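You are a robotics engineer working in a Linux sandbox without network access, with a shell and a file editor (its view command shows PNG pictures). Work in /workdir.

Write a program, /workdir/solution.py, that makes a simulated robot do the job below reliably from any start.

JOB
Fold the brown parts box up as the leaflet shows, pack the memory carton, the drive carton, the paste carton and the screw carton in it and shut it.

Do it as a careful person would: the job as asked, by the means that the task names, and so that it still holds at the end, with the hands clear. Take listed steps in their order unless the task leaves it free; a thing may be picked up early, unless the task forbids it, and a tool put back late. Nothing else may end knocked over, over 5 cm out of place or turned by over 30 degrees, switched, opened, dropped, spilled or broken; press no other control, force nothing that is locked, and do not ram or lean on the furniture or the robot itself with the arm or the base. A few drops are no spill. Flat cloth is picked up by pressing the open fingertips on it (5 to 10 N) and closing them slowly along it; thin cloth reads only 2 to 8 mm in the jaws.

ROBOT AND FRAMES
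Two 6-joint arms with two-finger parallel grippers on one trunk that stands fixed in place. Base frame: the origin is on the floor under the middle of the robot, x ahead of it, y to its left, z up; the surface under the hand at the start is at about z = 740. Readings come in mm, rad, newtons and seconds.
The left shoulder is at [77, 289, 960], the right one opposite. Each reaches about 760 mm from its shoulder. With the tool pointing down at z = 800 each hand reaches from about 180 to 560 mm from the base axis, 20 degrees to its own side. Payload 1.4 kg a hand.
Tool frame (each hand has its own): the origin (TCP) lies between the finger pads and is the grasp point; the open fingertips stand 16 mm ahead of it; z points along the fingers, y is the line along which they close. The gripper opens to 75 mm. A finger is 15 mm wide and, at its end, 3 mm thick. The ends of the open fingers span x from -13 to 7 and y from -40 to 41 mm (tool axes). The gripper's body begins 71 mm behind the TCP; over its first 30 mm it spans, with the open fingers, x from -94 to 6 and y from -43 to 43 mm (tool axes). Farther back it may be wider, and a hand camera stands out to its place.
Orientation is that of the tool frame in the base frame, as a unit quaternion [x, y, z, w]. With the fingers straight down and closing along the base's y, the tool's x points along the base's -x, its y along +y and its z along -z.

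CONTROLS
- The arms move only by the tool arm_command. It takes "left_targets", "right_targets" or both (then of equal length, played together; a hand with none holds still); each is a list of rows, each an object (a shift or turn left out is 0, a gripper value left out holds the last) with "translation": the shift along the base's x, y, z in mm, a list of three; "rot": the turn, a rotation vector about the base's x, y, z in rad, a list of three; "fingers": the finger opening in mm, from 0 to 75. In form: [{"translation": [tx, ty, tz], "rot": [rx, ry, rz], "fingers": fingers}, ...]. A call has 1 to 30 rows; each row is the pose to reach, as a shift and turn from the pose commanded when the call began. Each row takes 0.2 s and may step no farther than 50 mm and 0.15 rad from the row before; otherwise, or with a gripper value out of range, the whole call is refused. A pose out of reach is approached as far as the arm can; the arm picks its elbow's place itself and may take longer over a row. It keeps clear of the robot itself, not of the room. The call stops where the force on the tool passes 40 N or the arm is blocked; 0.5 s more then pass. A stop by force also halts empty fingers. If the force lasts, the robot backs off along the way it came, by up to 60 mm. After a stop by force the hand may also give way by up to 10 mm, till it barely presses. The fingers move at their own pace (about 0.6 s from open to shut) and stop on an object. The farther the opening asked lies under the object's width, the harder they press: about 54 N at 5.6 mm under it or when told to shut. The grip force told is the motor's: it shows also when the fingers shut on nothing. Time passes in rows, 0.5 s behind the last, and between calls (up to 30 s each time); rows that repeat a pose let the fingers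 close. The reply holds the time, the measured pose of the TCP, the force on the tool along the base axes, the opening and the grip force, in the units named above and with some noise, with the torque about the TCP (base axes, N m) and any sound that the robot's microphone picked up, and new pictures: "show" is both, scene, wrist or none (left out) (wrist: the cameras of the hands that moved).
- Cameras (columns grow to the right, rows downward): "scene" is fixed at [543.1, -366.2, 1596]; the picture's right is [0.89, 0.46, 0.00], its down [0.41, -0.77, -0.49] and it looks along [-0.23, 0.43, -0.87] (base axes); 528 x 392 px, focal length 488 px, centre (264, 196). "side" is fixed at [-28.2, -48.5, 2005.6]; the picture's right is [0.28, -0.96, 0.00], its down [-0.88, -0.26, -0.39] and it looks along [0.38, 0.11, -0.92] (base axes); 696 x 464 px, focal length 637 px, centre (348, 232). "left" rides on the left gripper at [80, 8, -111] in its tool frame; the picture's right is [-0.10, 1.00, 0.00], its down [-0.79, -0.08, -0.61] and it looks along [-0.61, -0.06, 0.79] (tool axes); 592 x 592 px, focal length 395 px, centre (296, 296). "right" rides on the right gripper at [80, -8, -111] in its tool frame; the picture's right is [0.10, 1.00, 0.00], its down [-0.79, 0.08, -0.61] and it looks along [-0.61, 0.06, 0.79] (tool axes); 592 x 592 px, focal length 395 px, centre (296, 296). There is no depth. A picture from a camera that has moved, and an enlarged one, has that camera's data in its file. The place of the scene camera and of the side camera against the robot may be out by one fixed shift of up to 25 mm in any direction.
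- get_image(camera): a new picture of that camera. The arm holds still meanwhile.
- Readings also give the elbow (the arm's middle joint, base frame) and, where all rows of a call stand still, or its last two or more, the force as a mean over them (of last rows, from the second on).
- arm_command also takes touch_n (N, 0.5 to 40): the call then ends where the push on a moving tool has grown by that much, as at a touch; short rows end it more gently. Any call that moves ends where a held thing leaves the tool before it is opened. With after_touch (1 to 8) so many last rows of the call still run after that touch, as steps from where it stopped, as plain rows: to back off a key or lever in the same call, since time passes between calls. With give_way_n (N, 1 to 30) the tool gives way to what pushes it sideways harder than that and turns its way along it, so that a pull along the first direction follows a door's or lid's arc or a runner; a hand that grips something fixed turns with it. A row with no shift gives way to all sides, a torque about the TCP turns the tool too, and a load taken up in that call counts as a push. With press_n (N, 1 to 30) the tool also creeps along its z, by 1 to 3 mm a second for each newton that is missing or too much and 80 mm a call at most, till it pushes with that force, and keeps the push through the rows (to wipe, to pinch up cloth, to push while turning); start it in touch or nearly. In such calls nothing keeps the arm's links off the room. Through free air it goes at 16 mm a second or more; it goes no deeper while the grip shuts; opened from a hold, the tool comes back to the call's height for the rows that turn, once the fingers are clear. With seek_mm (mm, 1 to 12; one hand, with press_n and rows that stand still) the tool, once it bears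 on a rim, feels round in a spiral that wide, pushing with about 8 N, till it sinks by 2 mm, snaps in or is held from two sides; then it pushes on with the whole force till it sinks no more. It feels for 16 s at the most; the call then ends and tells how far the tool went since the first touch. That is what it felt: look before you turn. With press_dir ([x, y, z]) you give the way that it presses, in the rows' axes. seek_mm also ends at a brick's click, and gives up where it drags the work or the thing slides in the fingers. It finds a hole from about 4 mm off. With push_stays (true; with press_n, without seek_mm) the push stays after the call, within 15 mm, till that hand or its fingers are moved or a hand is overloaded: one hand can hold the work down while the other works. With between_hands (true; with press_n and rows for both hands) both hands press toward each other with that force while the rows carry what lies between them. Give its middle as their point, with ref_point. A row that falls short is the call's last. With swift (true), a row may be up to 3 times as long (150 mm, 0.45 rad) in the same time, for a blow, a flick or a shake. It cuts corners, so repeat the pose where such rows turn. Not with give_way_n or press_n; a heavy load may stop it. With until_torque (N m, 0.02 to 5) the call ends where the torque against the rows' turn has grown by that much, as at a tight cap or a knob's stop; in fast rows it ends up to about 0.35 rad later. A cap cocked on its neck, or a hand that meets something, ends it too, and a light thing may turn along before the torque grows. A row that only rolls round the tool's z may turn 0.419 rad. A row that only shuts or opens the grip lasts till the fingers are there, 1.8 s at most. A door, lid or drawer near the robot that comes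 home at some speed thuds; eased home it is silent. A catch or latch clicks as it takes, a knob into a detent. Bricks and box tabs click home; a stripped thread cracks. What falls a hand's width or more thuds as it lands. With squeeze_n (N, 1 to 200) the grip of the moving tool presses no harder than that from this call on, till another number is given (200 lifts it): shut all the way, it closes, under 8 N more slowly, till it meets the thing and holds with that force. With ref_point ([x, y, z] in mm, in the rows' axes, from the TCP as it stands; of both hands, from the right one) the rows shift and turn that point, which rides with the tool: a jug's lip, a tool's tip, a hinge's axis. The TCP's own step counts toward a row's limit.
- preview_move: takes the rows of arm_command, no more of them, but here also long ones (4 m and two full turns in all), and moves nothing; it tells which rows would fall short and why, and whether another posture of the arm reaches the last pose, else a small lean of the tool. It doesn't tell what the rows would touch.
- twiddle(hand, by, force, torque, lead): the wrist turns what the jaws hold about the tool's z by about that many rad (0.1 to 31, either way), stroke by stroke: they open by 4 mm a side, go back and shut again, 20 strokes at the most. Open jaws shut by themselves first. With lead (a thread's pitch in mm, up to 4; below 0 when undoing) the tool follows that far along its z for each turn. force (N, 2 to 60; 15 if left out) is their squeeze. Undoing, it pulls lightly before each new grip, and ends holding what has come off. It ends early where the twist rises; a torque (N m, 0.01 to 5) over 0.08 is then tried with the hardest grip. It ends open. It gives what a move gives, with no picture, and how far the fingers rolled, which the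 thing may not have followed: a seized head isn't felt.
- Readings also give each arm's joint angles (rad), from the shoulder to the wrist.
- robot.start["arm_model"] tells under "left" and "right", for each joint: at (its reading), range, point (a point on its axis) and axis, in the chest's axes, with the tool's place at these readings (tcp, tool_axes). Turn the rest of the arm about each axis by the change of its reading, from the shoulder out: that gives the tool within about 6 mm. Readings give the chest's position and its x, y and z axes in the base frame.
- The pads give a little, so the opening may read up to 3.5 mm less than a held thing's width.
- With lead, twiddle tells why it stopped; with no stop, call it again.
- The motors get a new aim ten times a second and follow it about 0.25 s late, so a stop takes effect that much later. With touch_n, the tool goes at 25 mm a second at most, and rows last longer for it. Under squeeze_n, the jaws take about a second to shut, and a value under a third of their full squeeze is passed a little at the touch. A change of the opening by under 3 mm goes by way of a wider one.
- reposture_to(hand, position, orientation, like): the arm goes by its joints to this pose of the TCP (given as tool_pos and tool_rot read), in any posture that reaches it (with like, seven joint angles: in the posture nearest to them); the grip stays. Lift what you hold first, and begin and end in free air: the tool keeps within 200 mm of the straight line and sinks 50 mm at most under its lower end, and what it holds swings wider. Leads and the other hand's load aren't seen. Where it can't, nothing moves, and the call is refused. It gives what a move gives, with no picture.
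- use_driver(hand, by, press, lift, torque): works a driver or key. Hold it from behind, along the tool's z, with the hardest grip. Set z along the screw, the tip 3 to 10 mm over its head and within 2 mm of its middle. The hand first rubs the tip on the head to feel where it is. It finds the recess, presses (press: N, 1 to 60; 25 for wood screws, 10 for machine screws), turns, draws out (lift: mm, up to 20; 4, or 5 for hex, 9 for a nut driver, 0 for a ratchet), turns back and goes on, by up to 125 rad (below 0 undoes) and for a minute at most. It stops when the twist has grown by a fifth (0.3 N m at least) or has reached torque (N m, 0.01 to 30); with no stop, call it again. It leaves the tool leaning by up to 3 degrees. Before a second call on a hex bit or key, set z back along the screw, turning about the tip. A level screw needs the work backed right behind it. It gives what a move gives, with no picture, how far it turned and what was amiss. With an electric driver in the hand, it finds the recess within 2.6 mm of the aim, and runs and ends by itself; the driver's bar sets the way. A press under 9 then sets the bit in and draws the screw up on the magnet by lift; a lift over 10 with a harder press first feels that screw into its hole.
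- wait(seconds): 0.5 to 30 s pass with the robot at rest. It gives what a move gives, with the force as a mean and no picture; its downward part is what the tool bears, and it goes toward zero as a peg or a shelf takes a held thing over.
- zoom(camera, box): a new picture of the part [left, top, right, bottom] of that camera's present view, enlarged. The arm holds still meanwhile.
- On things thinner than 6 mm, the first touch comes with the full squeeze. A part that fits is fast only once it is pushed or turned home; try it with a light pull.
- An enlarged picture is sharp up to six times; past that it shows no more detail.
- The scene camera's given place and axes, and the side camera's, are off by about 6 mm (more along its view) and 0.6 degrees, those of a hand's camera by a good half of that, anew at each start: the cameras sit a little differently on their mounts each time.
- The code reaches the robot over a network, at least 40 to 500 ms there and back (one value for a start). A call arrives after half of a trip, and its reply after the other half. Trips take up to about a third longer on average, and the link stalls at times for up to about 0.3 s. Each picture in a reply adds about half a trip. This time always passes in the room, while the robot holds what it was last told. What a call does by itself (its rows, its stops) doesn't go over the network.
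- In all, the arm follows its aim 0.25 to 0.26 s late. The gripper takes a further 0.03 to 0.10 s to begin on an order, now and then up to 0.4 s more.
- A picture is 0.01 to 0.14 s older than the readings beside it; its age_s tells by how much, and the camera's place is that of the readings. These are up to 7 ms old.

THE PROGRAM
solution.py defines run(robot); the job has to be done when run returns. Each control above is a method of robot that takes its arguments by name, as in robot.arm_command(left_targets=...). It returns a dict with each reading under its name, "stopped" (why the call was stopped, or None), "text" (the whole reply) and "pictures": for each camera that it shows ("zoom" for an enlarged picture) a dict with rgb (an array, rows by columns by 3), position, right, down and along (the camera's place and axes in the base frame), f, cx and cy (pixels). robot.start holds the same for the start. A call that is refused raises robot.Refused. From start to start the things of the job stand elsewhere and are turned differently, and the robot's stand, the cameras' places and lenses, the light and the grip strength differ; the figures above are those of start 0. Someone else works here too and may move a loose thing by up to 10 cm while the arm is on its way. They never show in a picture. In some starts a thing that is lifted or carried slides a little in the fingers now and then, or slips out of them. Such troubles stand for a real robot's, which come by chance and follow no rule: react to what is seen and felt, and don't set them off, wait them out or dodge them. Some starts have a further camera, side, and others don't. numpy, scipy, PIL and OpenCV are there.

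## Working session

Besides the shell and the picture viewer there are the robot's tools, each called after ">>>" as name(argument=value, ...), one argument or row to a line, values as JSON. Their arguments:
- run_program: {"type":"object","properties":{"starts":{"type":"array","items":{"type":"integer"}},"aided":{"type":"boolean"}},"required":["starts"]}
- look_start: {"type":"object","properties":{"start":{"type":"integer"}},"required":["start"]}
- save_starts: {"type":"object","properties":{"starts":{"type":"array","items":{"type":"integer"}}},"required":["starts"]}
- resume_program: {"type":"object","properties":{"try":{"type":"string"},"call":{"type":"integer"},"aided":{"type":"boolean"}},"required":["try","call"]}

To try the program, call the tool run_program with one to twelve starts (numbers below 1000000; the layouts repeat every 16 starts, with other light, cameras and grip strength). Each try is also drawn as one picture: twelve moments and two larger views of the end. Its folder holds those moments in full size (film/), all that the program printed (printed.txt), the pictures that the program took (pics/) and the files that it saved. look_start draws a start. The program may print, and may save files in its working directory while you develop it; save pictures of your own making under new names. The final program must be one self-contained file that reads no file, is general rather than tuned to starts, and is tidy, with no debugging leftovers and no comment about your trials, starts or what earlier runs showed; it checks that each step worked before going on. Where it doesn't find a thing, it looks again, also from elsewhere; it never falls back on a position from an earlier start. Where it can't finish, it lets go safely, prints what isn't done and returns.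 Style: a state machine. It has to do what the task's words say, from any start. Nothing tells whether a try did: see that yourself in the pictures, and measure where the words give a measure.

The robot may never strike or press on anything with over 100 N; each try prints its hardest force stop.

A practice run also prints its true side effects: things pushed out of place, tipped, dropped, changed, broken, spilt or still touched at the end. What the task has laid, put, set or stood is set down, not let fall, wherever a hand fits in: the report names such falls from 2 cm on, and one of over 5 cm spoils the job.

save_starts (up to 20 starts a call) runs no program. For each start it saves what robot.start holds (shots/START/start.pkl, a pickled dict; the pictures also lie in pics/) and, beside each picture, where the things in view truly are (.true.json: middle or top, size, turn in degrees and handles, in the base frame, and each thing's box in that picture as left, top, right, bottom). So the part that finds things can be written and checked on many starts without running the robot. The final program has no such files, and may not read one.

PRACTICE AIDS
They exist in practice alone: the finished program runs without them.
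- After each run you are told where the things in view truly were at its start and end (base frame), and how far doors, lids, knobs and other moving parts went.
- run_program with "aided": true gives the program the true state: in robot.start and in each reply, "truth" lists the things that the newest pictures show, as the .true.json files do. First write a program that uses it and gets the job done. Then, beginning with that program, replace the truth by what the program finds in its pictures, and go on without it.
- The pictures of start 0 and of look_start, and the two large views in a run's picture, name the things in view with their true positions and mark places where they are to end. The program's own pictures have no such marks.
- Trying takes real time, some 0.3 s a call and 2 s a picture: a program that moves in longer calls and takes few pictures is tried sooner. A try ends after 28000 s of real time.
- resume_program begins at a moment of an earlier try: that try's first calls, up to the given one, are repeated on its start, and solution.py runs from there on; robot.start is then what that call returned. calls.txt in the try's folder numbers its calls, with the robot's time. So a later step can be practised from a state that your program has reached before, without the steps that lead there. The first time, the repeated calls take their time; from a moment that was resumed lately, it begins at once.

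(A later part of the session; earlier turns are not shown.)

```bash
cd /workdir && cat src/c_view.py src/d_box.py src/e_fit.py
```

```text
# ---------------------------------------------------------------- pictures

def camera_pose(picture):
    axes = np.c_[picture["right"], picture["down"], picture["along"]]
    return pose(picture["position"], Rotation.from_matrix(axes).as_matrix())


def gripper_solids(width):
    """Convex pieces of a gripper in its tool frame; the last two are its motor and its camera."""
    sections = ((16, -5, 3), (-8, -28, 7), (-36, -56, 18), (-48, -94, 23), (-62, -94, 23))
    solids = []
    for sign in (-1, 1):
        rings = [block((back, 6.5), (sign * width / 2, sign * (width / 2 + thick)), (z,))
                 for z, back, thick in sections]
        solids += [np.r_[a, b] for a, b in zip(rings, rings[1:])]
    reach = max(43, width / 2 + 23)
    return solids + [block((-94, 6), (-reach, reach), (-66, -57)), block((-94, 6), (-43, 43), (-82, -62)),
                     block((-74, -15), (-29, 29), (-185, -82)), block((-15, 100), (-20, 20), (-130, -100))]


class View:
    """A picture with the true pose of its camera."""

    def __init__(self, picture, where, side=None):
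        self.rgb = picture["rgb"]
        self.pose = where
        self.side = side
        self.f = picture["f"]
        self.centre = vec(picture["cx"], picture["cy"]) - 0.5
        self.smooth = cv2.GaussianBlur(self.rgb.astype(np.float32), (0, 0), 0.7)
        red, _, blue = cv2.split(self.smooth)
        self.brown = (red - blue) / (red + blue + 20)
        self.clear = np.ones(self.rgb.shape[:2], np.uint8)

    def project(self, points):
        """Pixels and depths of world points."""
        return self.project_local(apply(inverse(self.pose), points))

    def project_local(self, points):
        depth = points[..., 2]
        return self.centre + self.f * points[..., :2] / np.maximum(depth, 5.0)[..., None], depth

    def on_level(self, pixels, z):
        """The world points at height z that these pixels show."""
        pixels = (np.asarray(pixels, float) - self.centre) / self.f
        rays = np.concatenate([pixels, np.ones_like(pixels[..., :1])], -1) @ self.pose[:3, :3].T
        return self.pose[:3, 3] + rays * ((z - self.pose[2, 3]) / np.minimum(rays[..., 2:], -1e-3))

    def hide_robot(self, arms):
        """Mark the pixels that the arms cover."""
        for side, arm in arms.items():
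            own, tool = side == self.side, arm.actual
            solids = [apply(tool, solid) for solid in gripper_solids(arm.width)]
            if own:
                solids = solids[:-2]
            else:
                joints = arm.skeleton(arm.joints(tool))[0]
                ball = block((-32, 32), (-32, 32), (-32, 32))
                solids += [np.r_[a + ball, b + ball] for a, b in zip(joints, joints[1:])]
            for solid in solids:
                pixels, depth = self.project(solid)
                if (depth > 15).sum() > 2:
                    hull = cv2.convexHull(np.clip(pixels[depth > 15], -9000, 9000).astype(np.int32))
                    cv2.fillConvexPoly(self.clear, hull, 0)
                    rim = (4 if own else 8) * self.f / max(depth.mean(), 100)
                    cv2.polylines(self.clear, [hull], True, 0, int(rim) + 1)

    @staticmethod
    def sample(image, pixels, border=cv2.BORDER_REPLICATE):
        grid = np.asarray(pixels, np.float32)
        flat = grid.reshape(len(grid), -1, 2)
        values = cv2.remap(image, flat[..., 0], flat[..., 1], cv2.INTER_LINEAR, borderMode=border)
        return values.reshape(grid.shape[:-1] + image.shape[2:])

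    def shows(self, points):
        pixels, depth = self.project(points)
        return (depth > 25) & (self.sample(self.clear, pixels, cv2.BORDER_CONSTANT) > 0)

    def from_above(self, image, xs, ys, z):
        """An image laid out on a level grid (rows along y), and where the grid is in view."""
        grid = np.stack([*np.meshgrid(xs, ys), np.full((len(ys), len(xs)), z)], -1)
        return self.sample(image, self.project(grid)[0]), self.shows(grid)


# ---------------------------------------------------------------- the box

CARD = 3.0  # thickness of the board


def mirrored(half):
    return half + [(-u, v) for u, v in reversed(half)]


def die_cut():
    """The panels as name: (parent, point on the crease, axis that folds it up, outline).

    The box frame has its origin under the middle of the floor, x toward the right side and
    y toward the lid.
    """
    panels = {
        "floor": (None, None, None, mirrored([(86.7, -71.5), (86.7, 71.5)])),
        "front wall": ("floor", (0, -71.5), -X, mirrored([(86.2, -120.5), (86.2, -71.5)])),
        "wall top": ("front wall", (0, -120.5), -X, mirrored([(82.5, -127.5), (82.5, -120.5)])),
        "inner wall": ("wall top", (0, -127.5), -X, mirrored(
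            [(29, -172.7), (31, -175.8), (63, -175.8), (65, -172.7), (80.5, -172.7), (82.5, -127.5)])),
        "back wall": ("floor", (0, 71.5), X, mirrored([(86.4, 71.5), (86.4, 121)])),
        "lid": ("back wall", (0, 121), X, mirrored([(81.5, 121), (81.5, 253)])),
        "lid flap": ("lid", (0, 253), X, mirrored([(76.5, 253), (65.5, 294)])),
    }
    for side, s in (("left", -1), ("right", 1)):
        ear = [(89.5, 68), (134, 68), (134, 104.5), (123.5, 125), (89.5, 125)]
        wing = [(81.5, 128), (92, 131), (101, 138.5), (113, 153), (122.5, 173), (122.5, 231), (81.5, 246)]
        for name, parent, crease, axis, outline in (
                ("side", "floor", (86.7, 0), -s * Y, [(86.7, -68), (135.5, -68), (135.5, 68), (86.7, 68)]),
                ("front ear", side + " side", (0, -68), -X, [(u, -v) for u, v in reversed(ear)]),
                ("back ear", side + " side", (0, 68), X, ear),
                ("lid wing", "lid", (81.5, 0), -s * Y, wing)):
            panels[f"{side} {name}"] = (parent, (s * crease[0], crease[1]), axis,
                                        [(s * u, v) for u, v in outline[::s]])
    return panels


PANELS = die_cut()
SLOTS = [[(a, -62), (b, -62), (b, -66.5), (a, -66.5)] for a, b in ((29, 65.5), (-65.5, -29))]


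def cut_edges(spacing=4.0):
    """Points along the blank's cut edges: place, outward normal and panel of each."""
    points, normals, owners = [], [], []
    for name, (_, _, _, outline) in PANELS.items():
        creases = [(vec(*at), axis[:2]) for other, (parent, at, axis, _) in PANELS.items()
                   if parent and name in (other, parent)]
        for ring in [outline] + (SLOTS if name == "floor" else []):
            for a, b in zip(np.array(ring, float), np.roll(np.array(ring, float), -1, 0)):
                length, along = np.linalg.norm(b - a), unit(b - a)
                out = vec(along[1], -along[0])
                if length < 8 or any(abs(out @ axis) + abs((a - at) @ out) < 0.01 for at, axis in creases):
                    continue
                for distance in np.linspace(3, length - 3, max(2, int(length / spacing))):
                    points.append((*(a + distance * along), 0))
                    normals.append((*out, 0))
                    owners.append(name)
    return np.array(points), np.array(normals), np.array(owners)


EDGE_POINTS, EDGE_NORMALS, EDGE_OWNERS = cut_edges()


def panel_poses(angles):
    """For each panel, the pose that takes its points on the flat blank into the box frame."""
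    poses = {"floor": np.eye(4)}
    for name, (parent, crease, axis, _) in PANELS.items():
        if parent:
            fold = from_rotvec(axis * np.radians(angles.get(name, 0.0)))
            poses[name] = poses[parent] @ about((*crease, CARD / 2), fold)
    return poses


def panel_map():
    """A picture of the flat blank, at two cells to the mm, that holds each panel's number."""
    picture = np.full((1024, 600), -1, np.int8)
    for number, (_, _, _, outline) in enumerate(PANELS.values()):
        cv2.fillPoly(picture, [np.round(2 * np.array(outline) + (300, 400)).astype(np.int32)], number)
    return picture


PANEL_MAP = panel_map()


def panel_at(points):
    """The numbers of the panels under points of the flat blank, or -1."""
    return PANEL_MAP[np.clip(2 * points[..., 1] + 400.5, 0, 1023).astype(int),
                     np.clip(2 * points[..., 0] + 300.5, 0, 599).astype(int)]


def on_panel(name, points):
    return panel_at(points) == list(PANELS).index(name)


class Box:
    """Where the box is (x, y, yaw), and how far each of its creases is bent."""

    def __init__(self):
        self.place = None
        self.bench = None  # where it has to be for the present work
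        self.angles = {name: 0.0 for name in PANELS if name != "floor"}

    @property
    def pose(self):
        return on_table(*self.place)

    @property
    def curl(self):
        """How far the inner wall is turned against the front wall."""
        return self.angles["wall top"] + self.angles["inner wall"]

    def corners(self):
        """For each panel, the corners of its outline in the box frame."""
        return {name: apply(panel, [(u, v, CARD / 2) for u, v in PANELS[name][3]])
                for name, panel in panel_poses(self.angles).items()}

    def cloud(self):
        """Points all over the panels, in the box frame."""
        flat = block(np.arange(-135, 136, 3), np.arange(-174, 295, 3), (CARD / 2,))
        return np.concatenate([apply(panel, flat[on_panel(name, flat)]) for name, panel in panel_poses(self.angles).items()])

    def is_at_bench(self, slack=1.0):
        return bool((np.abs(self.place - self.bench) < slack * vec(6, 9, 3)).all())

    def clearance(self, side):
        """The height at which a hand passes over the box. The right one stays in front of the lid."""
        return max(75.0, *(corners[:, 2].max() + 24 for name, corners in self.corners().items()
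                           if side == "left" or "lid" not in name))


def match_blank(view, centre, reach, yaws, cell=4.0):
    """Where the flat blank's outline fits a picture best: (score, x, y, yaw)."""
    half = int(330 / cell)
    span = np.arange(-half - int(reach / cell), half + int(reach / cell) + 1) * cell
    brown, seen = view.from_above(view.brown, centre[0] + span, centre[1] + span, TABLE_Z + CARD)
    brown = cv2.GaussianBlur(np.clip(brown, -0.1, 0.3), (0, 0), 1.5)
    seen = cv2.erode(seen.astype(np.uint8), np.ones((5, 5), np.uint8))
    slope = np.dstack([cv2.Sobel(brown, cv2.CV_32F, 1, 0), cv2.Sobel(brown, cv2.CV_32F, 0, 1)])
    slope *= seen[..., None]
    best = (-np.inf,)
    for yaw in yaws:
        shape = np.zeros((2 * half + 1,) * 2, np.float32)
        for _, _, _, outline in PANELS.values():
            corners = np.array(outline) @ turn(Z, yaw)[:2, :2].T / cell + half
            cv2.fillPoly(shape, [np.round(corners).astype(np.int32)], 1.0)
        pattern = np.dstack([cv2.Sobel(shape, cv2.CV_32F, 1, 0), cv2.Sobel(shape, cv2.CV_32F, 0, 1)])
        _, score, _, (column, row) = cv2.minMaxLoc(cv2.matchTemplate(slope, pattern, cv2.TM_CCORR))
        best = max(best, (score, centre[0] + span[column + half], centre[1] + span[row + half], yaw))
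    return best


def sight_blank(view, guess, searches=(24, 16, 12, 8, 6, 4, 4)):
    """Fit the flat blank's edges. Returns its pose in the camera's frame, the weight matrix of
    that pose (for a nudge of the camera) and how many edge points agree with it."""
    seen = inverse(view.pose) @ guess
    for search in searches:
        points = EDGE_POINTS.copy()
        points[((inverse(seen)[:3, 3] - points) * EDGE_NORMALS).sum(1) < 0, 2] = CARD
        local = apply(seen, points)
        pixels, depth = view.project_local(local)
        along = view.project_local(apply(seen, points + np.cross(EDGE_NORMALS, Z)))[0] - pixels
        across = unit(np.c_[along[:, 1], -along[:, 0]])
        steps = np.arange(-search - 1, search + 1.1, 0.5)
        profile = view.sample(view.brown, pixels[:, None] + steps[:, None] * across[:, None])
        drop, steps = profile[:, :-4] - profile[:, 4:], steps[2:-2]
        pick = (drop * (1 - 0.4 * np.abs(steps) / search)).argmax(1)
        found = pixels + across * steps[pick, None]
        use = ((depth > 30) & (drop[np.arange(len(pick)), pick] > 0.06)
               & (view.sample(view.clear, found, cv2.BORDER_CONSTANT) > 0))
        if use.sum() < 20:
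            return seen, np.zeros((6, 6)), 0

        def misses(six):
            moved = view.project_local(apply(nudge(six), local[use]))[0]
            return ((moved - found[use]) * across[use]).sum(1)

        six = np.zeros(6)
        for _ in range(5):
            miss, slope = jacobian(misses, six)
            weighted = slope.T / (1 + (6 * miss / search) ** 2)
            six -= np.linalg.solve(weighted @ slope + 0.02 * np.eye(6), weighted @ miss)
        seen = nudge(six) @ seen
    good = np.abs(miss) < 1.2
    spread = 4 * np.linalg.inv(slope[good].T @ slope[good] + 1e-4 * np.eye(6))
    spread += np.diag(vec(0.8, 0.8, 0.8, 0.2, 0.2, 0.2) ** 2)
    return seen, np.linalg.cholesky(np.linalg.inv(spread)).T, int(good.sum())


def finger_peaks(width):
    """The points of the two fingers that stand highest in the hand's picture."""
    return block((4.5,), (-width / 2 - 2, width / 2 + 2), (17.0,))


def sight_fingers(arm, views):
    """The rays to the open fingers' peaks, which stay dark in all pictures, or None."""
    light = np.max([view.smooth[..., 0] for view in views], axis=0)
    view, peaks = views[0], []
    expected = view.project_local(apply(inverse(arm.mount), finger_peaks(arm.width)))[0]
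    for pixel in expected:
        corner = np.round(pixel - (45, 40)).astype(int)
        patch = light[corner[1]:corner[1] + 85, corner[0]:corner[0] + 90]
        behind, finger = np.median(patch[:40]), np.percentile(patch[-12:], 6)
        dark = (patch < 0.45 * behind + 0.55 * finger).astype(np.uint8)
        _, labels, stats, _ = cv2.connectedComponentsWithStats(dark)
        if behind < 1.4 * finger or len(stats) < 2:
            return None
        rows, columns = np.nonzero(labels == 1 + stats[1:, cv2.CC_STAT_AREA].argmax())
        peaks.append(corner + vec(columns[rows <= rows.min() + 2].mean(), rows.min() - 0.5))
    shifts = peaks - expected
    if np.abs(shifts).max() > 34 or (np.abs(shifts[0] - shifts[1]) > (36, 7)).any():
        return None
    return (peaks - view.centre) / view.f


def calibrate(arms, sightings, fingers, place):
    """Find both arms' errors from what the hands saw. Returns the flat blank's place, and how
    far each sighting is from agreeing with it."""
    count = len(Arm.SPREAD)

    def split(x):
        return {side: x[3 + i * count:3 + (i + 1) * count] * Arm.SPREAD for i, side in enumerate(HANDS)}

    def misses(x):
        errors, blank, out = split(x), on_table(*x[:3]), [x[3:], (x[:3] - place) / 100]
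        for side, arm in arms.items():
            out.append((arm.true_pose(arm.joints(arm.home), errors[side]) - arm.home)[:3, 3] / 5)
        for side, width, rays in fingers:
            peaks = apply(inverse(arms[side].mount @ nudge(errors[side][9:15])), finger_peaks(width))
            out.append((peaks[:, :2] / peaks[:, 2:] - rays).ravel() / vec(0.002, 0.005, 0.002, 0.005))
        for side, q, seen, weight in sightings:
            arm, error = arms[side], errors[side]
            gap = inverse(arm.true_pose(q, error) @ arm.mount @ nudge(error[9:15])) @ blank @ inverse(seen)
            out.append(weight @ six_of(gap))
        return np.concatenate(out)

    x = np.concatenate([place] + [arms[side].errors / Arm.SPREAD for side in HANDS])
    first = len(x) + 6 + 4 * len(fingers)
    for tolerance in (100, 10, 4, 4):
        miss, slope = jacobian(misses, x)
        size = np.linalg.norm(miss[first:].reshape(-1, 6), axis=1)
        weighted = slope.T * np.r_[np.ones(first), np.repeat(1 / (1 + (size / tolerance) ** 2), 6)]
        x = x - np.linalg.solve(weighted @ slope, weighted @ miss)
    for side, errors in split(x).items():
        arms[side].errors = errors
    return x[:3], size


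# ---------------------------------------------------------------- the box in pictures

def rims(spacing=7.0):
    """Points round every panel: (place, direction, outward normal, face normal), and the panel's number."""
    frames, owners = [], []
    for number, (_, _, _, outline) in enumerate(PANELS.values()):
        for a, b in zip(np.array(outline, float), np.roll(np.array(outline, float), -1, 0)):
            count, along = round(np.linalg.norm(b - a) / spacing), unit(b - a)
            for share in (np.arange(count) + 0.5) / max(count, 1):
                frames.append([(*(a + share * (b - a)), CARD / 2, 1), (*along, 0, 0),
                               (along[1], -along[0], 0, 0), (0, 0, 1, 0)])
                owners.append(number)
    return np.array(frames).transpose(0, 2, 1), np.array(owners)


RIMS, RIM_OWNERS = rims()


def dot(a, b):
    return np.einsum("...i,...i->...", a, b)


def contours(panels, eye):
    """The edges of the folded box that show from a point, all in the box frame: points on them,
    points just beside them, and whether no other card lies behind them."""
    points, along, outward, face = (panels[RIM_OWNERS, :3] @ RIMS).transpose(2, 0, 1)
    aside = unit(np.cross(along, points - eye))
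    aside *= np.sign(dot(aside, outward))[:, None]
    points = points + face * np.sign(dot(aside, face))[:, None] * CARD / 2
    beside = points + 2 * aside
    flat = (np.r_[[eye], beside] - panels[:, None, :3, 3]) @ panels[:, :3, :3]
    origin, target = flat[:, :1], flat[:, 1:]
    share = origin[..., 2] / (origin[..., 2] - target[..., 2] + 1e-9)
    met = panel_at(origin + share[..., None] * (target - origin)) == np.arange(len(panels))[:, None]
    shown = ~(met & ((share < 1) | (np.abs(target[..., 2]) < 5))).any(0)
    return points[shown], beside[shown], ~met.any(0)[shown]


class Edges:
    """How well lines in a picture pass for edges of card, at one degree of blur."""

    def __init__(self, view, blur):
        self.view, self.blur = view, blur
        layers = []
        for layer, gain in ((np.log(view.smooth.sum(2) + 30), 3.5), (view.brown.clip(-0.15, 0.25), 9.0)):
            layer = cv2.GaussianBlur(layer, (0, 0), blur) * (gain * math.hypot(blur, 1))
            layers += [cv2.Sobel(layer, cv2.CV_32F, 1, 0), cv2.Sobel(layer, cv2.CV_32F, 0, 1)]
        self.slopes = np.dstack(layers)

    def rate(self, points, beside, outer):
        """From -1 to 1 for each world point; 0 where it is out of sight. Outer ones show against the table."""
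        view = self.view
        pixels = view.project(points)[0]
        across = unit(view.project(beside)[0] - pixels)
        slopes = view.sample(self.slopes, pixels)
        shade, colour = dot(slopes[..., :2], across), -dot(slopes[..., 2:], across)
        shade = shade ** 2 / (dot(slopes[..., :2], slopes[..., :2]) + 1)
        colour = colour * np.abs(colour) / (dot(slopes[..., 2:], slopes[..., 2:]) + 6)
        inside = view.sample(view.brown, pixels - (2 + self.blur) * across)
        rating = np.where(outer, colour + 0.2 * shade - 0.25, 0.8 * shade - 0.25) - np.interp(inside, (0, 0.1), (0.4, 0))
        return rating * view.sample(view.clear, pixels, cv2.BORDER_CONSTANT)


def shapes(name):
    """The ways in which the creases of a panel may be bent."""
    if name == "front wall":
        return [{name: wall, "wall top": max(0.0, 0.5 * curl - 10), "inner wall": min(curl, 0.5 * curl + 10)}
                for wall in range(0, 91, 3) for curl in range(0, 181, 6) if curl < 40 + 2 * wall]
    if name == "back wall":
        return [{name: wall, "lid": lid} for wall in range(0, 91, 3) for lid in range(-3, 97, 3) if lid < 25 + wall]
    return [{name: angle} for angle in range(-50 if "ear" in name else 0, 131, 2)]


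class BoxFit:
    """Fits the box's place and creases to some views. Each view may differ a little about the place."""

    def __init__(self, box, table, views):
        self.box, self.table, self.views = box, table, views
        self.coarse, self.fine = ([Edges(view, blur) for view in views] for blur in (2.5, 0.8))
        self.places = [box.place.copy() for _ in views]
        self.angles = dict(box.angles)

    def outlines(self, angles):
        panels = np.array(list(panel_poses(angles).values()))
        outlines = []
        for view, place in zip(self.views, self.places):
            lying = on_table(*place)
            points, beside, outer = contours(panels, apply(inverse(lying), view.pose[:3, 3]))
            outlines.append((points, beside, outer & self.table.lies_behind(view, apply(lying, points))))
        return outlines

    @staticmethod
    def rate(edges, outline, places):
        """The ratings of an outline's points, for each of some places."""
        poses = np.array([on_table(*place)[:3].T for place in places])
        points, beside = (part @ poses[:, :3] + poses[:, 3:] for part in outline[:2])
        return edges.rate(points, beside, outline[2])

    def shift(self, reach, swing):
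        """Try all places within a reach and a turn."""
        span = np.arange(-reach, reach + 1, 5)
        places = np.mean(self.places, 0) + block(span, span, np.arange(-swing, swing + 1, 2))
        outlines = [[part[outline[2]][::2] for part in outline] for outline in self.outlines(self.angles)]
        scores = [sum(self.rate(edges, outline, some).sum(1) for edges, outline in zip(self.coarse, outlines))
                  for some in np.array_split(places, len(places) // 2000 + 1)]
        self.places = [places[np.concatenate(scores).argmax()]] * len(self.views)

    def settle(self):
        """Let each view find its own best place nearby."""
        middle = np.mean(self.places, 0)
        for index, outline in enumerate(self.outlines(self.angles)):
            for size in (1.6, 1.6, 0.8, 0.4, 0.2):
                places = self.places[index] + size * block((-1, 0, 1), (-1, 0, 1), (-0.4, 0, 0.4))
                strays = (((places - middle) * (1, 1, 3)) ** 2).sum(1)
                self.places[index] = places[(self.rate(self.fine[index], outline, places).sum(1) - strays / 3).argmax()]

    def bend(self, changes, maps):
        """Take the best of some changes of the creases. What doesn't show is left as it was."""
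        def score(angles):
            moved = sum(min(abs(angle - self.box.angles[name]), 12) for name, angle in angles.items())
            return sum(self.rate(edges, outline, [place]).sum()
                       for edges, outline, place in zip(maps, self.outlines(angles), self.places)) - 0.15 * moved

        self.angles = max(({**self.angles, **change} for change in [{}] + changes), key=score)

    def polish(self, steps):
        self.settle()
        follower = {"front wall": "inner wall", "wall top": "inner wall", "back wall": "lid"}
        for name in self.angles:
            changes = [{name: self.angles[name] + sign * step} for step in steps for sign in (-1, 1)]
            if name in follower:
                total = self.angles[name] + self.angles[follower[name]]
                changes += [{**change, follower[name]: total - change[name] - (change[name] - self.angles[name]) / 2}
                            for change in changes]
            self.bend([change for change in changes if change[name] > -2 or "ear" in name], self.fine)

    def agreement(self):
        """For each view, the sum of the outline's ratings and how many of its points are in sight."""
        ratings = [self.rate(edges, outline, [place])[0][outline[2]]
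                   for edges, outline, place in zip(self.fine, self.outlines(self.angles), self.places)]
        return np.array([(rating.sum(), np.count_nonzero(rating)) for rating in ratings])

    @property
    def quality(self):
        total, count = self.agreement().sum(0)
        return total / max(count, 40)

    @property
    def place(self):
        return np.average(self.places, 0, self.agreement()[:, 0].clip(1e-3) ** 2)

    def run(self, worked, reach=20, swing=8):
        """Fit afresh after some panels were worked on."""
        self.shift(reach, swing)
        self.settle()
        for name in worked:
            self.bend(shapes(name), self.coarse if "wall" in name else self.fine)
        self.polish((2, 4, 6, 9, 12))
        self.polish((1, 2, 4))
        return self
```

```bash
cd /workdir && cat src/f_table.py src/g_eyes.py src/j_job.py src/dev.py exp/aid.py build.sh go.sh
```

```text
# ---------------------------------------------------------------- the cartons and the table

BEARINGS = np.array([level(angle)[:2] for angle in range(0, 360, 10)])


def tint(colour, rgb):
    """How strongly each pixel has a colour, from about 0 to 0.3."""
    red, green, blue = cv2.split(rgb / (rgb.sum(2, keepdims=True) + 30))
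    return {"green": green - np.maximum(red, blue), "blue": blue - (red + green) / 2 - 0.02,
            "orange": np.minimum(red - green, 2 * (green - blue)) - 0.03, "white": rgb.min(2) / 1000}[colour]


def fit_block(hull, eye, size):
    """Fit a block that rests on the table to its outline, as cast on the table from the eye.
    Returns the misfit and the block's x, y and yaw."""
    yaws = np.arange(0, 180, 1.5)
    axes = np.stack([np.c_[cosd(yaws), sind(yaws)], np.c_[-sind(yaws), cosd(yaws)]], 1)
    corners = (vec((1, 1), (-1, 1), (-1, -1), (1, -1)) * size[:2] / 2) @ axes
    scale = (eye[2] - TABLE_Z) / (eye[2] - TABLE_Z - size[2])
    extent = (hull @ BEARINGS.T).max(0)
    top = (scale * corners @ BEARINGS.T).max(1)
    feet = (corners + (eye[:2] - hull.mean(0)) * (1 - 1 / scale)) @ BEARINGS.T
    # A side face may be too dark to show.
    outlines = [top, np.maximum(top, feet.max(1))] + [np.maximum(top, feet[:, [k - 1, k]].max(1)) for k in range(4)]
    miss = extent - np.array(outlines)
    middle = miss @ BEARINGS * 2 / len(BEARINGS)
    miss -= middle @ BEARINGS.T
    misfit = np.hypot(miss.std(2), 0.4 * miss.mean(2))
    best = np.unravel_index(misfit.argmin(), misfit.shape)
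    return misfit[best], vec(*(eye[:2] + (middle[best] - eye[:2]) / scale), yaws[best[1]])


class Carton:
    """A carton, its place (x, y, yaw) if known, and its slot in the box frame."""

    def __init__(self, name, colour, size, slot):
        self.name, self.colour, self.slot = name, colour, slot
        self.size = vec(*size)  # length, width and height as it rests
        self.rests = [self.size[order] for order in ([0, 1, 2], [0, 2, 1], [1, 2, 0])]
        self.place = None
        self.packed = False

    @property
    def pose(self):
        return on_table(*self.place)

    def corners(self):
        return apply(self.pose, block((-0.5, 0.5), (-0.5, 0.5), (0, 1)) * self.size)

    def gaps(self, points):
        beyond = np.abs(apply(inverse(self.pose), points) - Z * self.size / 2) - self.size / 2
        return np.linalg.norm(beyond.clip(0), axis=-1)

    def footprints(self, places):
        """Points all over the carton's waist, for each of some places."""
        waist = block(np.linspace(-0.5, 0.5, 7), (-0.5, 0, 0.5), (0.5,)) * self.size
        x, y, yaw = np.array(places).T[..., None]
        return np.stack([x + waist[:, 0] * cosd(yaw) - waist[:, 1] * sind(yaw),
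                         y + waist[:, 0] * sind(yaw) + waist[:, 1] * cosd(yaw), 0 * x + waist[:, 2] + TABLE_Z], -1)

    def sightings(self, view, centre, reach, cell=1.0):
        """The patches of a view that may be this carton, as (misfit, place, size)."""
        span = np.arange(-reach, reach, cell)
        rgb, seen = view.from_above(view.smooth, centre[0] + span, centre[1] + span, TABLE_Z)
        strength, square = tint(self.colour, rgb), np.ones((3, 3), np.uint8)
        seen[[0, -1]] = seen[:, [0, -1]] = False
        for least in np.arange(0.04, 0.25, 0.015):
            patches = cv2.morphologyEx(((strength > least) & seen).astype(np.uint8), cv2.MORPH_CLOSE, square)
            for contour in cv2.findContours(patches, cv2.RETR_LIST, cv2.CHAIN_APPROX_SIMPLE)[0]:
                hull = cv2.convexHull(contour)
                if not 900 < cv2.contourArea(hull) * cell ** 2 < min(7000, 1.7 * cv2.contourArea(contour) * cell ** 2):
                    continue
                inside = cv2.fillConvexPoly(np.zeros_like(patches), hull, 1)
                ring = cv2.dilate(inside, square, iterations=4) > cv2.dilate(inside, square)
                own, around = np.percentile(strength[inside > 0], 70), np.median(strength[ring])
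                if not seen[ring].all() or own < max(0.08, 1.22 * around):
                    continue
                for doubt, size in zip((0, 0.5, 0.8), self.rests):
                    misfit, place = fit_block(centre[:2] + span[hull[:, 0]], view.pose[:3, 3], size)
                    yield misfit + doubt, place, size

    def shows_at(self, view, place):
        """Whether a view has the carton's colour at a place, even if some of it is hidden."""
        strength = tint(self.colour, view.smooth)
        own = view.sample(strength, view.project(self.footprints([place])[0])[0])
        return np.percentile(own, 65) > max(0.08, 1.3 * np.median(strength[view.clear > 0]))

    def find(self, views, centre, reach):
        """Look for the carton within reach of a point. Its place is None if it isn't there."""
        found = [sighting for view in views for sighting in self.sightings(view, centre, reach)]
        self.misfit, self.place, self.size = min(found + [(1.8, None, self.size)], key=lambda sighting: sighting[0])
        return self.place is not None


class Table:
    """Where the table top is bare, but for the box and the cartons, and where its front edge is."""

    CELL = 4.0
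    XS, YS = np.arange(160, 880, CELL), np.arange(-420, 300, CELL)
    # Only the nearest row of things in the table's front part is taken to be low.
    LOW, ROW, FRONT_PART = 30.0, 105.0, 285.0

    def __init__(self):
        self.edge = 0.0
        self.bare = np.zeros((len(self.YS), len(self.XS)), np.uint8)
        self.distances = None

    def cells(self, points):
        return (points[..., :2] - (self.XS[0], self.YS[0])) / self.CELL

    def chart(self, views, known):
        """Take in some views. Known things, each given by its corners, count as bare table."""
        steps = np.zeros(len(self.XS) - 4)
        for view in views:
            layers, seen = view.from_above(np.dstack([view.brown, view.smooth.sum(2)]), self.XS, self.YS, TABLE_Z)
            brown, light = cv2.split(cv2.medianBlur(layers[..., [0, 1, 1]].copy(), 3))[:2]
            grey = seen & (brown < 0.12)
            grey &= np.abs(brown - np.percentile(brown[grey], 35)) < 0.02
            brown, light = brown - np.median(brown[grey]), light / np.median(light[grey])
            # Shadows are warmer than the lit table.
            bare = seen & (brown > -0.04) & (brown < np.interp(light, (0.5, 0.95), (0.11, 0.03))) & (light < 1.35)
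            steps += (bare[:, 4:] & (seen & ~bare)[:, :-4]).sum(0) - (bare[:, :-4] & seen[:, 4:]).sum(0)
            self.bare |= bare
            for corners in known:
                if view.shows(corners).any():
                    shade = self.cells(view.on_level(view.project(corners)[0], TABLE_Z))
                    cv2.fillConvexPoly(self.bare, cv2.convexHull(np.round(shade).astype(np.int32)), 1)
        self.edge = self.edge or self.XS[2 + np.convolve(steps, (1, 2, 2, 2, 1), "same")[:70].argmax()]
        free = cv2.morphologyEx(self.bare, cv2.MORPH_CLOSE, np.ones((5, 5), np.uint8)) * (self.XS > self.edge)
        free = cv2.morphologyEx(free, cv2.MORPH_OPEN, np.ones((7, 7), np.uint8))
        front = (self.XS > self.edge) & (self.XS < self.edge + self.FRONT_PART)
        nearest = self.YS[((1 - free[:, front]).sum(1) * self.CELL > 70) & (self.YS < -80)].max(initial=self.YS[0])
        low = (self.XS < self.edge + self.FRONT_PART) & (self.YS > nearest - self.ROW)[:, None]
        self.distances = self.CELL * np.dstack([cv2.distanceTransform(room, cv2.DIST_L2, 5) for room in (free, free | low)])

    def distances_at(self, points):
        """How far the ground under some points is from any other thing, and from any tall one."""
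        return np.moveaxis(View.sample(self.distances, self.cells(points)), -1, 0)

    def gaps(self, points):
        to_any, to_tall = self.distances_at(points)
        return np.minimum(to_tall, np.hypot(to_any, (points[..., 2] - TABLE_Z - self.LOW).clip(0)))

    def lies_behind(self, view, points):
        behind = view.on_level(view.project(points)[0], TABLE_Z)
        return (behind[:, 0] > self.edge + 3) & (behind[:, 1] < 450)


# ---------------------------------------------------------------- looking

def view_pose(target, toward, tilt, distance):
    """A tool pose whose camera sees a point, clear of the fingers, along a heading and tilt."""
    sight = level(toward) * sind(tilt) - Z * cosd(tilt)
    return tip_at(target - distance * sight, attitude(toward, tilt - 20, toward), (80, 0, -111))


class Eyes:
    """Finds the arms' errors, and keeps track of the box."""

    # Places over the flat blank, and attitudes, from which each hand looks at it.
    STATIONS = {
        "left": (((-90, 20, 200), (0, 0, 0)), ((-20, 30, 150), (-70, 0, 0)), ((0, -50, 110), (-20, 25, -60)),
                 ((-40, 60, 150), (50, 0, 0)), ((10, 90, 110), (10, 25, 20)), ((0, -40, 70), (-60, 10, 180)),
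                 ((-70, -40, 70), (-80, 15, -90))),
        "right": (((-70, -100, 150), (30, 15, 60)), ((0, -130, 110), (90, 15, 90)), ((-30, -60, 110), (0, 30, 70)),
                  ((20, -60, 120), (60, 35, 50)), ((-70, -100, 80), (70, 15, 0)), ((30, -110, 80), (140, 25, 70))),
    }
    LOOKOUTS = {"left": view_pose(vec(415, 160, TABLE_Z), -42, 37, 420),
                "right": view_pose(vec(415, 130, TABLE_Z), 68, 52, 500)}

    SURVEY = ((400, -220), (400, -50), (590, -30), (610, -210))  # together, views of these show all cartons

    def __init__(self, rig, box, table, cartons):
        self.rig, self.box, self.table, self.cartons = rig, box, table, cartons
        self.fixes = {}  # for the lookouts and the scene camera, the true pose relative to the supposed one
        self.quality = 0.0  # how well the box's model fitted the last look

    def retire(self, side):
        """Bring a hand to its lookout, which is out of the other hand's way."""
        if np.abs(self.rig.arms[side].aim - self.LOOKOUTS[side]).max() > 3:
            self.rig.travel(side, self.LOOKOUTS[side], 0, self.box.clearance(side))
        if self.rig.arms[side].unsure:
            self.rig.settle(side)

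    def calibrate(self, count):
        """Look at the flat blank from that many stations a hand, and from the lookouts."""
        rig, box = self.rig, self.box
        sightings, fingers = [], []

        def sight(side, search):
            view, arm = rig.hand_view(side), rig.arms[side]
            guess = match_blank(view, box.place, 70, box.place[2] + np.arange(-10, 11, 2))[1:] if search else box.place
            seen, weight, agreeing = sight_blank(view, on_table(*guess))
            if agreeing > 80:
                sightings.append((side, arm.joints(arm.reading), seen, weight))
            box.place, self.misfits = calibrate(rig.arms, sightings, fingers, box.place)
            return view

        for side, arm in rig.arms.items():
            views = []
            for point, angles in self.STATIONS[side][:count]:
                station = box.pose @ tip_at(point, attitude(*angles))
                for share in np.arange(0, 0.7, 0.1):
                    nearer = blend(station, self.LOOKOUTS[side], share)
                    if arm.room(nearer) > 0.03:
                        rig.travel(side, nearer, 75)
                        views.append(sight(side, len(views) < 2))
                        break
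            rays = sight_fingers(arm, views)
            if rays is not None:
                fingers.append((side, arm.width, rays))
            self.retire(side)
            sight(side, False)
        self.fix_watchers()
        return len(fingers) == 2 and (self.misfits < 6).sum() > 1.6 * count

    def watch(self, camera):
        """A view of the box from a hand at its lookout, or from the scene camera."""
        rig = self.rig
        view = rig.hand_view(camera) if camera in HANDS else rig.scene_view(apply(self.box.pose, (0, 50, 0)), 420)
        view.pose = view.pose @ self.fixes.get(camera, np.eye(4))
        return view

    def fix_watchers(self):
        """Make the lookouts and the scene camera agree about the flat blank."""
        box, self.fixes = self.box, {}
        for camera, shift, swing in (("left", 2, 0.5), ("right", 2, 0.5), ("scene", 15, 0.8)):
            view = self.watch(camera)
            guess = match_blank(view, box.place, 4 * shift, box.place[2] + vec(-2, 0, 2))[1:]
            seen, weight, agreeing = sight_blank(view, on_table(*guess))
            if agreeing > 80 or camera in HANDS:
                sureness, prior = weight.T @ weight, np.diag(np.repeat((shift, swing), 3) ** -2.0)
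                gap = six_of(inverse(view.pose) @ box.pose @ inverse(seen))
                self.fixes[camera] = nudge(np.linalg.solve(sureness + prior, sureness @ gap))

    def find_blank(self):
        for side in HANDS[::-1]:
            self.retire(side)
        self.box.place = vec(*match_blank(self.rig.hand_view("left"), (430, 200), 200, range(-45, 46, 3))[1:])

    def look(self, worked=()):
        """Clear the hands away and find the box anew, after some of its panels were worked on."""
        for side in HANDS[::-1]:
            self.retire(side)
        views = [self.watch(camera) for camera in self.fixes]
        fit = BoxFit(self.box, self.table, views).run(worked)
        if fit.quality < 0.65 * self.quality:
            fit = max(fit, BoxFit(self.box, self.table, views).run(worked, 120, 30), key=lambda other: other.quality)
        self.box.place, self.box.angles, self.quality = fit.place, fit.angles, fit.quality

    def confirm_box(self, side):
        pass

    def view_of(self, place):
        """Look down at a place on the table with the right hand, as steeply as it can."""
        arm, target = self.rig.arms["right"], vec(*place[:2], TABLE_Z)
        stations = (view_pose(target, heading(target - arm.base), tilt, 380) for tilt in range(22, 70, 2))
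        station = next((station for station in stations if arm.room(station) > 0.1), self.LOOKOUTS["right"])
        self.rig.travel("right", station, 0, self.box.clearance("right"))
        return self.rig.hand_view("right")

    def survey(self, places):
        """Look at some places for the cartons that aren't packed, and for free room."""
        views = [self.view_of(place) for place in places]
        for carton in self.cartons:
            if not carton.packed:
                carton.find(views, vec(510, -80), 310)
        known = [carton.corners() for carton in self.cartons if carton.place is not None]
        self.table.chart(views, known + [apply(self.box.pose, corners) for corners in self.box.corners().values()])

    def find_lost_cartons(self):
        """If any carton's place is unknown, look for it, and again from other places."""
        for aside in ((0, 0), (-50, -60), (45, 70), None):
            lost = [carton.name for carton in self.cartons if carton.place is None]
            if lost and aside is None:
                raise Trouble(f"the {' and the '.join(lost)} can't be seen")
            if lost:
                self.survey([*np.add(self.SURVEY, aside), self.box.place[:2].clip(None, (450, 80))])


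# ---------------------------------------------------------------- the job

# A state acts, and looks at the panels that it works on, until its goal is reached or its tries are used up.
State = namedtuple("State", "goal reached act tries panels", defaults=[()])


class Job:
    """The state machine."""

    def __init__(self, robot):
        self.rig, self.box, self.table = Rig(robot), Box(), Table()
        self.cartons = [Carton("memory carton", "green", (76, 38, 18), (28, 23, 0)),
                        Carton("drive carton", "blue", (60, 36, 18), (-42, 29, 90)),
                        Carton("paste carton", "orange", (72, 26, 20), (-28, -26, 0)),
                        Carton("screw carton", "white", (46, 34, 20), (42, -27, 90))]
        self.eyes = Eyes(self.rig, self.box, self.table, self.cartons)
        self.folder = Folder(self.rig, self.box, self.eyes)
        self.packer = Packer(self.rig, self.box, self.table, self.cartons, self.eyes)
        self.calibrated = False
        self.current = 0

    def states(self):
        box, folder, packer = self.box, self.folder, self.packer

        def bend(goal, name, least, act, tries):
            ears = [other for other, panel in PANELS.items() if panel[0] == name and "ear" in other]
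            return State(f"{goal} the {name}", lambda: box.angles[name] >= least, partial(act, name), tries, [name] + ears)

        def pack(carton):
            return State(f"pack the {carton.name}", lambda: carton.packed, partial(packer.pack, carton), 9)

        sides, wings = ["left side", "right side"], ["left lid wing", "right lid wing"]
        return [
            State("find the things", lambda: box.bench is not None, self.survey, 3),
            State("clear room for folding", lambda: not packer.blocking(), packer.clear, 12),
            State("lay the blank straight", box.is_at_bench, folder.bring_to_bench, 8),
            State("measure the hands against the blank", lambda: self.calibrated, self.calibrate, 3),
            *(bend("loosen", name, 5, folder.pry, 12) for name in ["inner wall"] + sides),
            *(bend("raise", name, 84, folder.raise_panel, 6) for name in sides),
            *(bend("fold in", f"{side} {end} ear", least, folder.fold_ear, 4)
              for end, least in (("back", 78), ("front", 85)) for side in HANDS),
            State("raise the front wall", self.front_wall_is_ready, folder.raise_front_wall, 6, ["front wall"] + sides),
            State("roll in the inner wall", lambda: box.angles["front wall"] > 80 and box.curl > 140,
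                  folder.roll_front_wall, 4, ["front wall"]),
            State("lock the tabs", lambda: self.rig.clicks >= 2, folder.lock_tabs, 5, ["front wall"]),
            State("bring the lid into reach", lambda: box.bench[1] == PACK_Y and box.is_at_bench(), self.change_bench, 5),
            *(bend("loosen", name, 5, folder.pry, 12) for name in wings + ["lid flap"]),
            *(bend("crease", name, 90, folder.raise_panel, 6) for name in wings),
            bend("crease", "lid flap", 45, folder.raise_panel, 6),
            State("raise the back wall", lambda: box.angles["back wall"] >= 39, folder.raise_back_wall, 5, ["back wall"]),
            *map(pack, self.cartons),
            State("shut the lid", lambda: box.angles["lid"] >= 85, folder.shut, 4, ["back wall", "lid flap"]),
        ]

    def survey(self):
        """Find the blank, the cartons and the table's edge, and choose where to fold."""
        self.eyes.find_blank()
        self.eyes.calibrate(5)
        self.eyes.find_lost_cartons()
        bench = vec(np.clip(self.table.edge + 145, 385, 436), FOLD_Y, 0)
        farthest = tip_at((123, 50, 30), astride(0, 1, CREASES["right side"].lean, 6))
        while self.rig.arms["left"].room(on_table(*bench) @ farthest) < 0.05 and bench[0] > 385:
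            bench[0] -= 2
        self.box.bench = bench

    def calibrate(self):
        self.calibrated = self.eyes.calibrate(7)

    def change_bench(self):
        self.box.bench[1] = PACK_Y
        self.folder.bring_to_bench()

    def front_wall_is_ready(self):
        angles = self.box.angles
        return angles["front wall"] >= 18 and min(angles["left side"], angles["right side"]) >= 84.5

    def let_go(self):
        """Open whatever grips, ease off and rise."""
        for side, arm in self.rig.arms.items():
            if arm.width > arm.opening + 1.5:
                self.rig.move({side: [(arm.actual, min(75, arm.width + 12))]}, rest=2, squeeze_n=FULL_GRIP)
            self.rig.lift(side, 15)

    def attempt(self, state):
        try:
            if state.panels and not self.box.is_at_bench(2.2):
                self.folder.bring_to_bench()
            else:
                state.act()
        except (Trouble, self.rig.robot.Refused) as trouble:
            print(f"While trying to {state.goal}: {trouble}")
            self.let_go()
        self.eyes.look(state.panels)

    def run(self):
        states = self.states()
        while self.current < len(states):
            state, tries = states[self.current], 0
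            while not state.reached():
                if tries == state.tries:
                    print("Not done: " + ", ".join(state.goal for state in states[self.current:]))
                    return
                self.folder.tries = tries
                self.attempt(state)
                tries += 1
            self.current += 1
        print("The box is folded, packed and shut.")


def run(robot):
    Job(robot).run()
# ---- development helpers
import pickle, base64, traceback, time
from scipy.optimize import nnls
np.set_printoptions(precision=1, suppress=True, linewidth=200)
LOG=open('log.txt','w')
def log(*a): print(*a,file=LOG,flush=True)
SHORT={'left side':'LS','right side':'RS','left front ear':'LF','right front ear':'RF','left back ear':'LB','right back ear':'RB','front wall':'FW','wall top':'WT','inner wall':'IW','back wall':'BW','lid':'LID','lid flap':'FL','left lid wing':'LW','right lid wing':'RW'}
def _cyl(a,b,r):
    z=unit(b-a);x=unit(np.cross(z,[.3,.5,.8]));y=np.cross(z,x);t=np.arange(10)*36
    c=r*(cosd(t)[:,None]*x+sind(t)[:,None]*y); return np.r_[a+c,b+c]
def _solids(a,q,w):
    P,T=a.skeleton(q); g=gripper_solids(w); n=vec(math.sin(q[0]),math.cos(q[0]),0); d=unit(P[3]-P[2]); x5=-np.cross(n,d); p5=P[3]+39.5*x5
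    return {'f1':apply(T,np.concatenate(g[:4])),'f2':apply(T,np.concatenate(g[4:8])),'body':apply(T,g[9]),
     'mot':_cyl(apply(T,(-44.5,0,-82)),apply(T,(-44.5,0,-190)),29),'j5':_cyl(p5-5*x5,p5+55*x5,32),'j4':_cyl(P[2]-35*n,P[2]+35*n,31),
     'br':np.r_[_cyl(p5-5*x5,p5+20*x5,30),_cyl(P[2]-30*n,P[2]+30*n,25)],'fore':_cyl(P[1],P[2],36),'cam':_cyl(apply(T,(-15,0,-112)),apply(T,(95,0,-118)),12)}
def _dist(A,B):
    M=np.r_[np.c_[A.T,-B.T],[np.r_[np.ones(len(A)),np.zeros(len(B))]*1e4],[np.r_[np.zeros(len(A)),np.ones(len(B))]*1e4]]; c=A.mean(0); M[:3,:len(A)]-=c[:,None]; M[:3,len(A):]+=c[:,None]
    return nnls(M,vec(0,0,0,1e4,1e4))[1]
def _gap(SA,SB):
    c=sorted((np.linalg.norm(A[:,None]-B[None],axis=2).min()-(100 if 'fore' in (a,b) else 0),a,b) for a,A in SA.items() for b,B in SB.items())[:24]
    return min((round(_dist(SA[a],SB[b])),a,b) for _,a,b in c)
def _felt(a,cmd,rd):
    q=a.joints(rd); w=1/vec(1,1.2,1,.1,.1,.05)
    return np.linalg.lstsq(a.slopes(q,FINGERTIPS).T/1000*w[:,None],(a.joints(cmd)-q)*a.STIFFNESS*w*vec(1,1,1,1,1,1),rcond=None)[0]
def _i(v): return '('+','.join(f'{x:.0f}' for x in v)+')'
def _f(v): return '('+','.join(f'{x:.1f}' for x in v)+')'
class Spy:
    def __init__(s,robot): s.r=robot; s.start=robot.start; s.Refused=robot.Refused; s.n=0; s.clock=0; s.truth={}; s.rig=None; s.box=None; s.quiet=False; s.fresh=set()
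    def __getattr__(s,name):
        def call(**kw):
            r=getattr(s.r,name)(**kw); s.n+=1; s.last=r; s.clock=r.get('clock',s.clock)
            if name=='arm_command':
                for h in HANDS:
                    if h+'_targets' in kw and s.rig and not s.quiet:
                        a=s.rig.arms[h]; w=kw[h+'_targets'][-1]; c=pose(a.commanded[:3,3]+w['translation'],from_rotvec(w['rot'])@a.commanded[:3,:3])
                        rd=pose(r[h+'_tool_pos'],Rotation.from_quat(r[h+'_tool_rot']).as_matrix())
                        t=apply(a.true_pose(a.joints(rd)),(0,0,TIP))
                        if s.box: t=apply(inverse(s.box()),t)
                        log(f" #{s.n} {r['clock']:.0f}s {h[0]} tip{_f(t)} lag{_i(rd[:3,3]-c[:3,3])} F{_i(r[h+'_force'])} g{r[h+'_grip_width']}/{r[h+'_grip_force']:.0f} dz{a.true_pose(a.joints(rd))[2,1]*r[h+'_grip_width']:.1f}")
                for l in r['text'].split('\n'):
                    if not l.startswith(('clock','left_','right_','chest','left joints','right joints','hardest','stops so')): log(f'   !#{s.n}',l[:170])
            if r.get('pictures') and r.get('truth'):
                for t in r['truth']: s.truth[t['name'].replace('brown parts box ','')]=t; s.fresh.add(t['name'].replace('brown parts box ',''))
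                now={t['name'][16:]:t['now'] for t in r['truth'] if 'now' in t}
                if not s.quiet: log(f' #{s.n} T',*[f"{v}={now[k]:.0f}" for k,v in SHORT.items() if abs(now.get(k,0))>1.5],*[_i(t['centre']+[t['yaw'],t['tilt']]) for t in r['truth'] if t['name']=='brown parts box'])
            return r
        return call
    def peek(s,cam,c,P,size):
        d=np.asarray(P,float)-c['position']; z=d@c['along']
        x=c['cx']+c['f']*(d@c['right'])/z; y=c['cy']+c['f']*(d@c['down'])/z; w=size*c['f']/z/2; hh=w*c['cy']/c['cx']
        r=s.zoom(camera=cam,box=[max(0,int(x-w)),max(0,int(y-hh)),int(min(2*c['cx'],x+w)),int(min(2*c['cy'],y+hh))])
        cv2.imwrite(f'p{s.n:03d}.jpg',r['pictures']['zoom']['rgb'][...,::-1]); return r
def save_state(job,spy):
    import zlib
    seen={}
    def plain(o):
        if o is spy: return ('spy',)
        if type(o).__name__ in globals() and hasattr(o,'__dict__'):
            if id(o) in seen: return ('ref',id(o))
            seen[id(o)]=1; return ('obj',type(o).__name__,id(o),{k:plain(v) for k,v in o.__dict__.items() if not callable(v)})
        return {k:plain(v) for k,v in o.items()} if isinstance(o,dict) else [plain(v) for v in o] if isinstance(o,list) else o
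    open(f'state_{spy.n}.pkl','wb').write(zlib.compress(pickle.dumps((plain(job),spy.n,spy.truth))))
def load_state(spy):
    import zlib
    made={}
    def build(o):
        if isinstance(o,tuple) and o and isinstance(o[0],str):
            if o[0]=='spy': return spy
            if o[0]=='ref': return made[o[1]]
            if o[0]=='obj':
                x=made[o[2]]=object.__new__(globals()[o[1]]); x.__dict__.update({k:build(v) for k,v in o[3].items()}); return x
        return {k:build(v) for k,v in o.items()} if isinstance(o,dict) else [build(v) for v in o] if isinstance(o,list) else o
    d,spy.n,spy.truth=pickle.loads(zlib.decompress(base64.b64decode(STATE))); job=build(d); spy.rig=job.rig
    return job
def keep(spy,tag,views,**more):
    D=[dict(jpg=cv2.imencode('.jpg',v.rgb,[1,96,cv2.IMWRITE_JPEG_SAMPLING_FACTOR,cv2.IMWRITE_JPEG_SAMPLING_FACTOR_444])[1],clear=cv2.imencode('.png',v.clear)[1],pose=v.pose,f=v.f,centre=v.centre,side=v.side) for v in views]
    pickle.dump(dict(views=D,truth=dict(spy.truth),fresh=set(spy.fresh),**more),open(f'd_{spy.n:04d}_{tag}.pkl','wb'))
def true_box(spy):
    t=spy.truth; b=t['brown parts box']
    a=[np.array(x['axis']) for k,x in t.items() if k in spy.fresh and k in('front wall','back wall','lid','wall top','lid flap','inner wall')]
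    return vec(*b['centre'][:2],heading(a[0]*np.sign(a[0][0])) if a else b['yaw']),{k:t[k]['now'] for k in SHORT if k in t}
def show(ang): return ' '.join(f'{v}={ang[k]:.0f}' for k,v in SHORT.items() if abs(ang.get(k,0))>2)
def run(robot):
    spy=Spy(robot); spy.quiet=True
    if STATE: j=load_state(spy)
    else: j=Job(spy); spy.rig=j.rig
    spy.box=lambda:j.box.pose
    def look(e):
        for h in HANDS[::-1]: e.retire(h)
        spy.fresh=set(); spy.quiet=True; e.rig.scene_view(apply(e.box.pose,(70,100 if j.current>14 else 30,0)),230)
        V=[e.rig.hand_view(h) for h in HANDS]+[e.rig.scene_view(apply(e.box.pose,(0,50,0)),420)]
        p,ang=true_box(spy)
        if j.current<3 and 'lay' not in j.goal: j.off=apply(on_table(0,0,-p[2]),(*(e.box.place-p)[:2],0))*(1,1,0)+(e.box.place-p)*Z; log('off',j.off,e.misfits,*[a.errors for a in e.rig.arms.values()])
        p=p+turn(Z,p[2])@j.off
        keep(spy,'box',V,before=(e.box.place.copy(),dict(e.box.angles)),place=p,angles=ang,goal=j.goal)
        e.box.place=p; e.box.angles.update(ang); log(f"#{spy.n} {spy.clock:.0f}s",j.goal,'->',p,show(ang))
        if j.current==0:
            V=[]
            for P in (view_pose(vec(400,-70,740),45,28,420),view_pose(vec(600,-110,740),20,38,430)):
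                e.rig.travel('right',P); V.append(e.rig.hand_view('right'))
            e.retire('right'); V.append(e.rig.scene_view()); keep(spy,'table',V,place=p)
            j.work_x=395 if p[0]<445 else 428; log('work_x',j.work_x)
    Eyes.look=look
    mv,wt=Rig.move,Rig.wait
    def peek(h):
        if not spy.quiet: cam='side' if 'side' in j.cams else 'scene'; spy.peek(cam,j.cams[cam],.7*apply(j.rig.arms[h].actual,FINGERTIPS)+.3*j.box.pose[:3,3],200)
    def move(r,ways,step=35.,**k):
        mv(r,ways,step,**k); spy.h=list(ways)[-1]
        if step<20 and __import__('sys')._getframe(1).f_code.co_name not in('holding','lift','slide'): peek(spy.h)
    Rig.move=move
    if not STATE: j.cams={k:{a:b for a,b in v.items() if a!='rgb'} for k,v in robot.start['pictures'].items()}
    att=Job.attempt
    def attempt(s,state):
        if STOP and STOP in state.goal: raise StopIteration
        s.goal=state.goal; spy.quiet=not(LOUD and LOUD in state.goal and s.current not in(0,2)); att(s,state); save_state(s,spy)
    Job.attempt=attempt
    globals()['print']=lambda *a,**k: __import__('builtins').print(*a,file=LOG,flush=True)
    try: j.run()
    except StopIteration: pass
    except Exception: log(traceback.format_exc())
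#!/bin/bash
# build.sh experiment.py [state.pkl]
cd /workdir
cat src/[a-z]_*.py src/dev.py > solution.py
if [ -n "$2" ]; then echo "STATE='$(base64 -w0 $2)'" >> solution.py; else echo "STATE=None" >> solution.py; fi
cat $1 >> solution.py
python3 -m py_compile solution.py
#!/bin/bash
# [STOP=goal] [LOUD=goal] go.sh [runPrefix stateN]
cd /workdir; (echo "STOP='$STOP'; LOUD='$LOUD'"; cat exp/aid.py) > exp/x.py; ./build.sh exp/x.py ${1:+$(ls runs/$1*/state_$2.pkl)}
```

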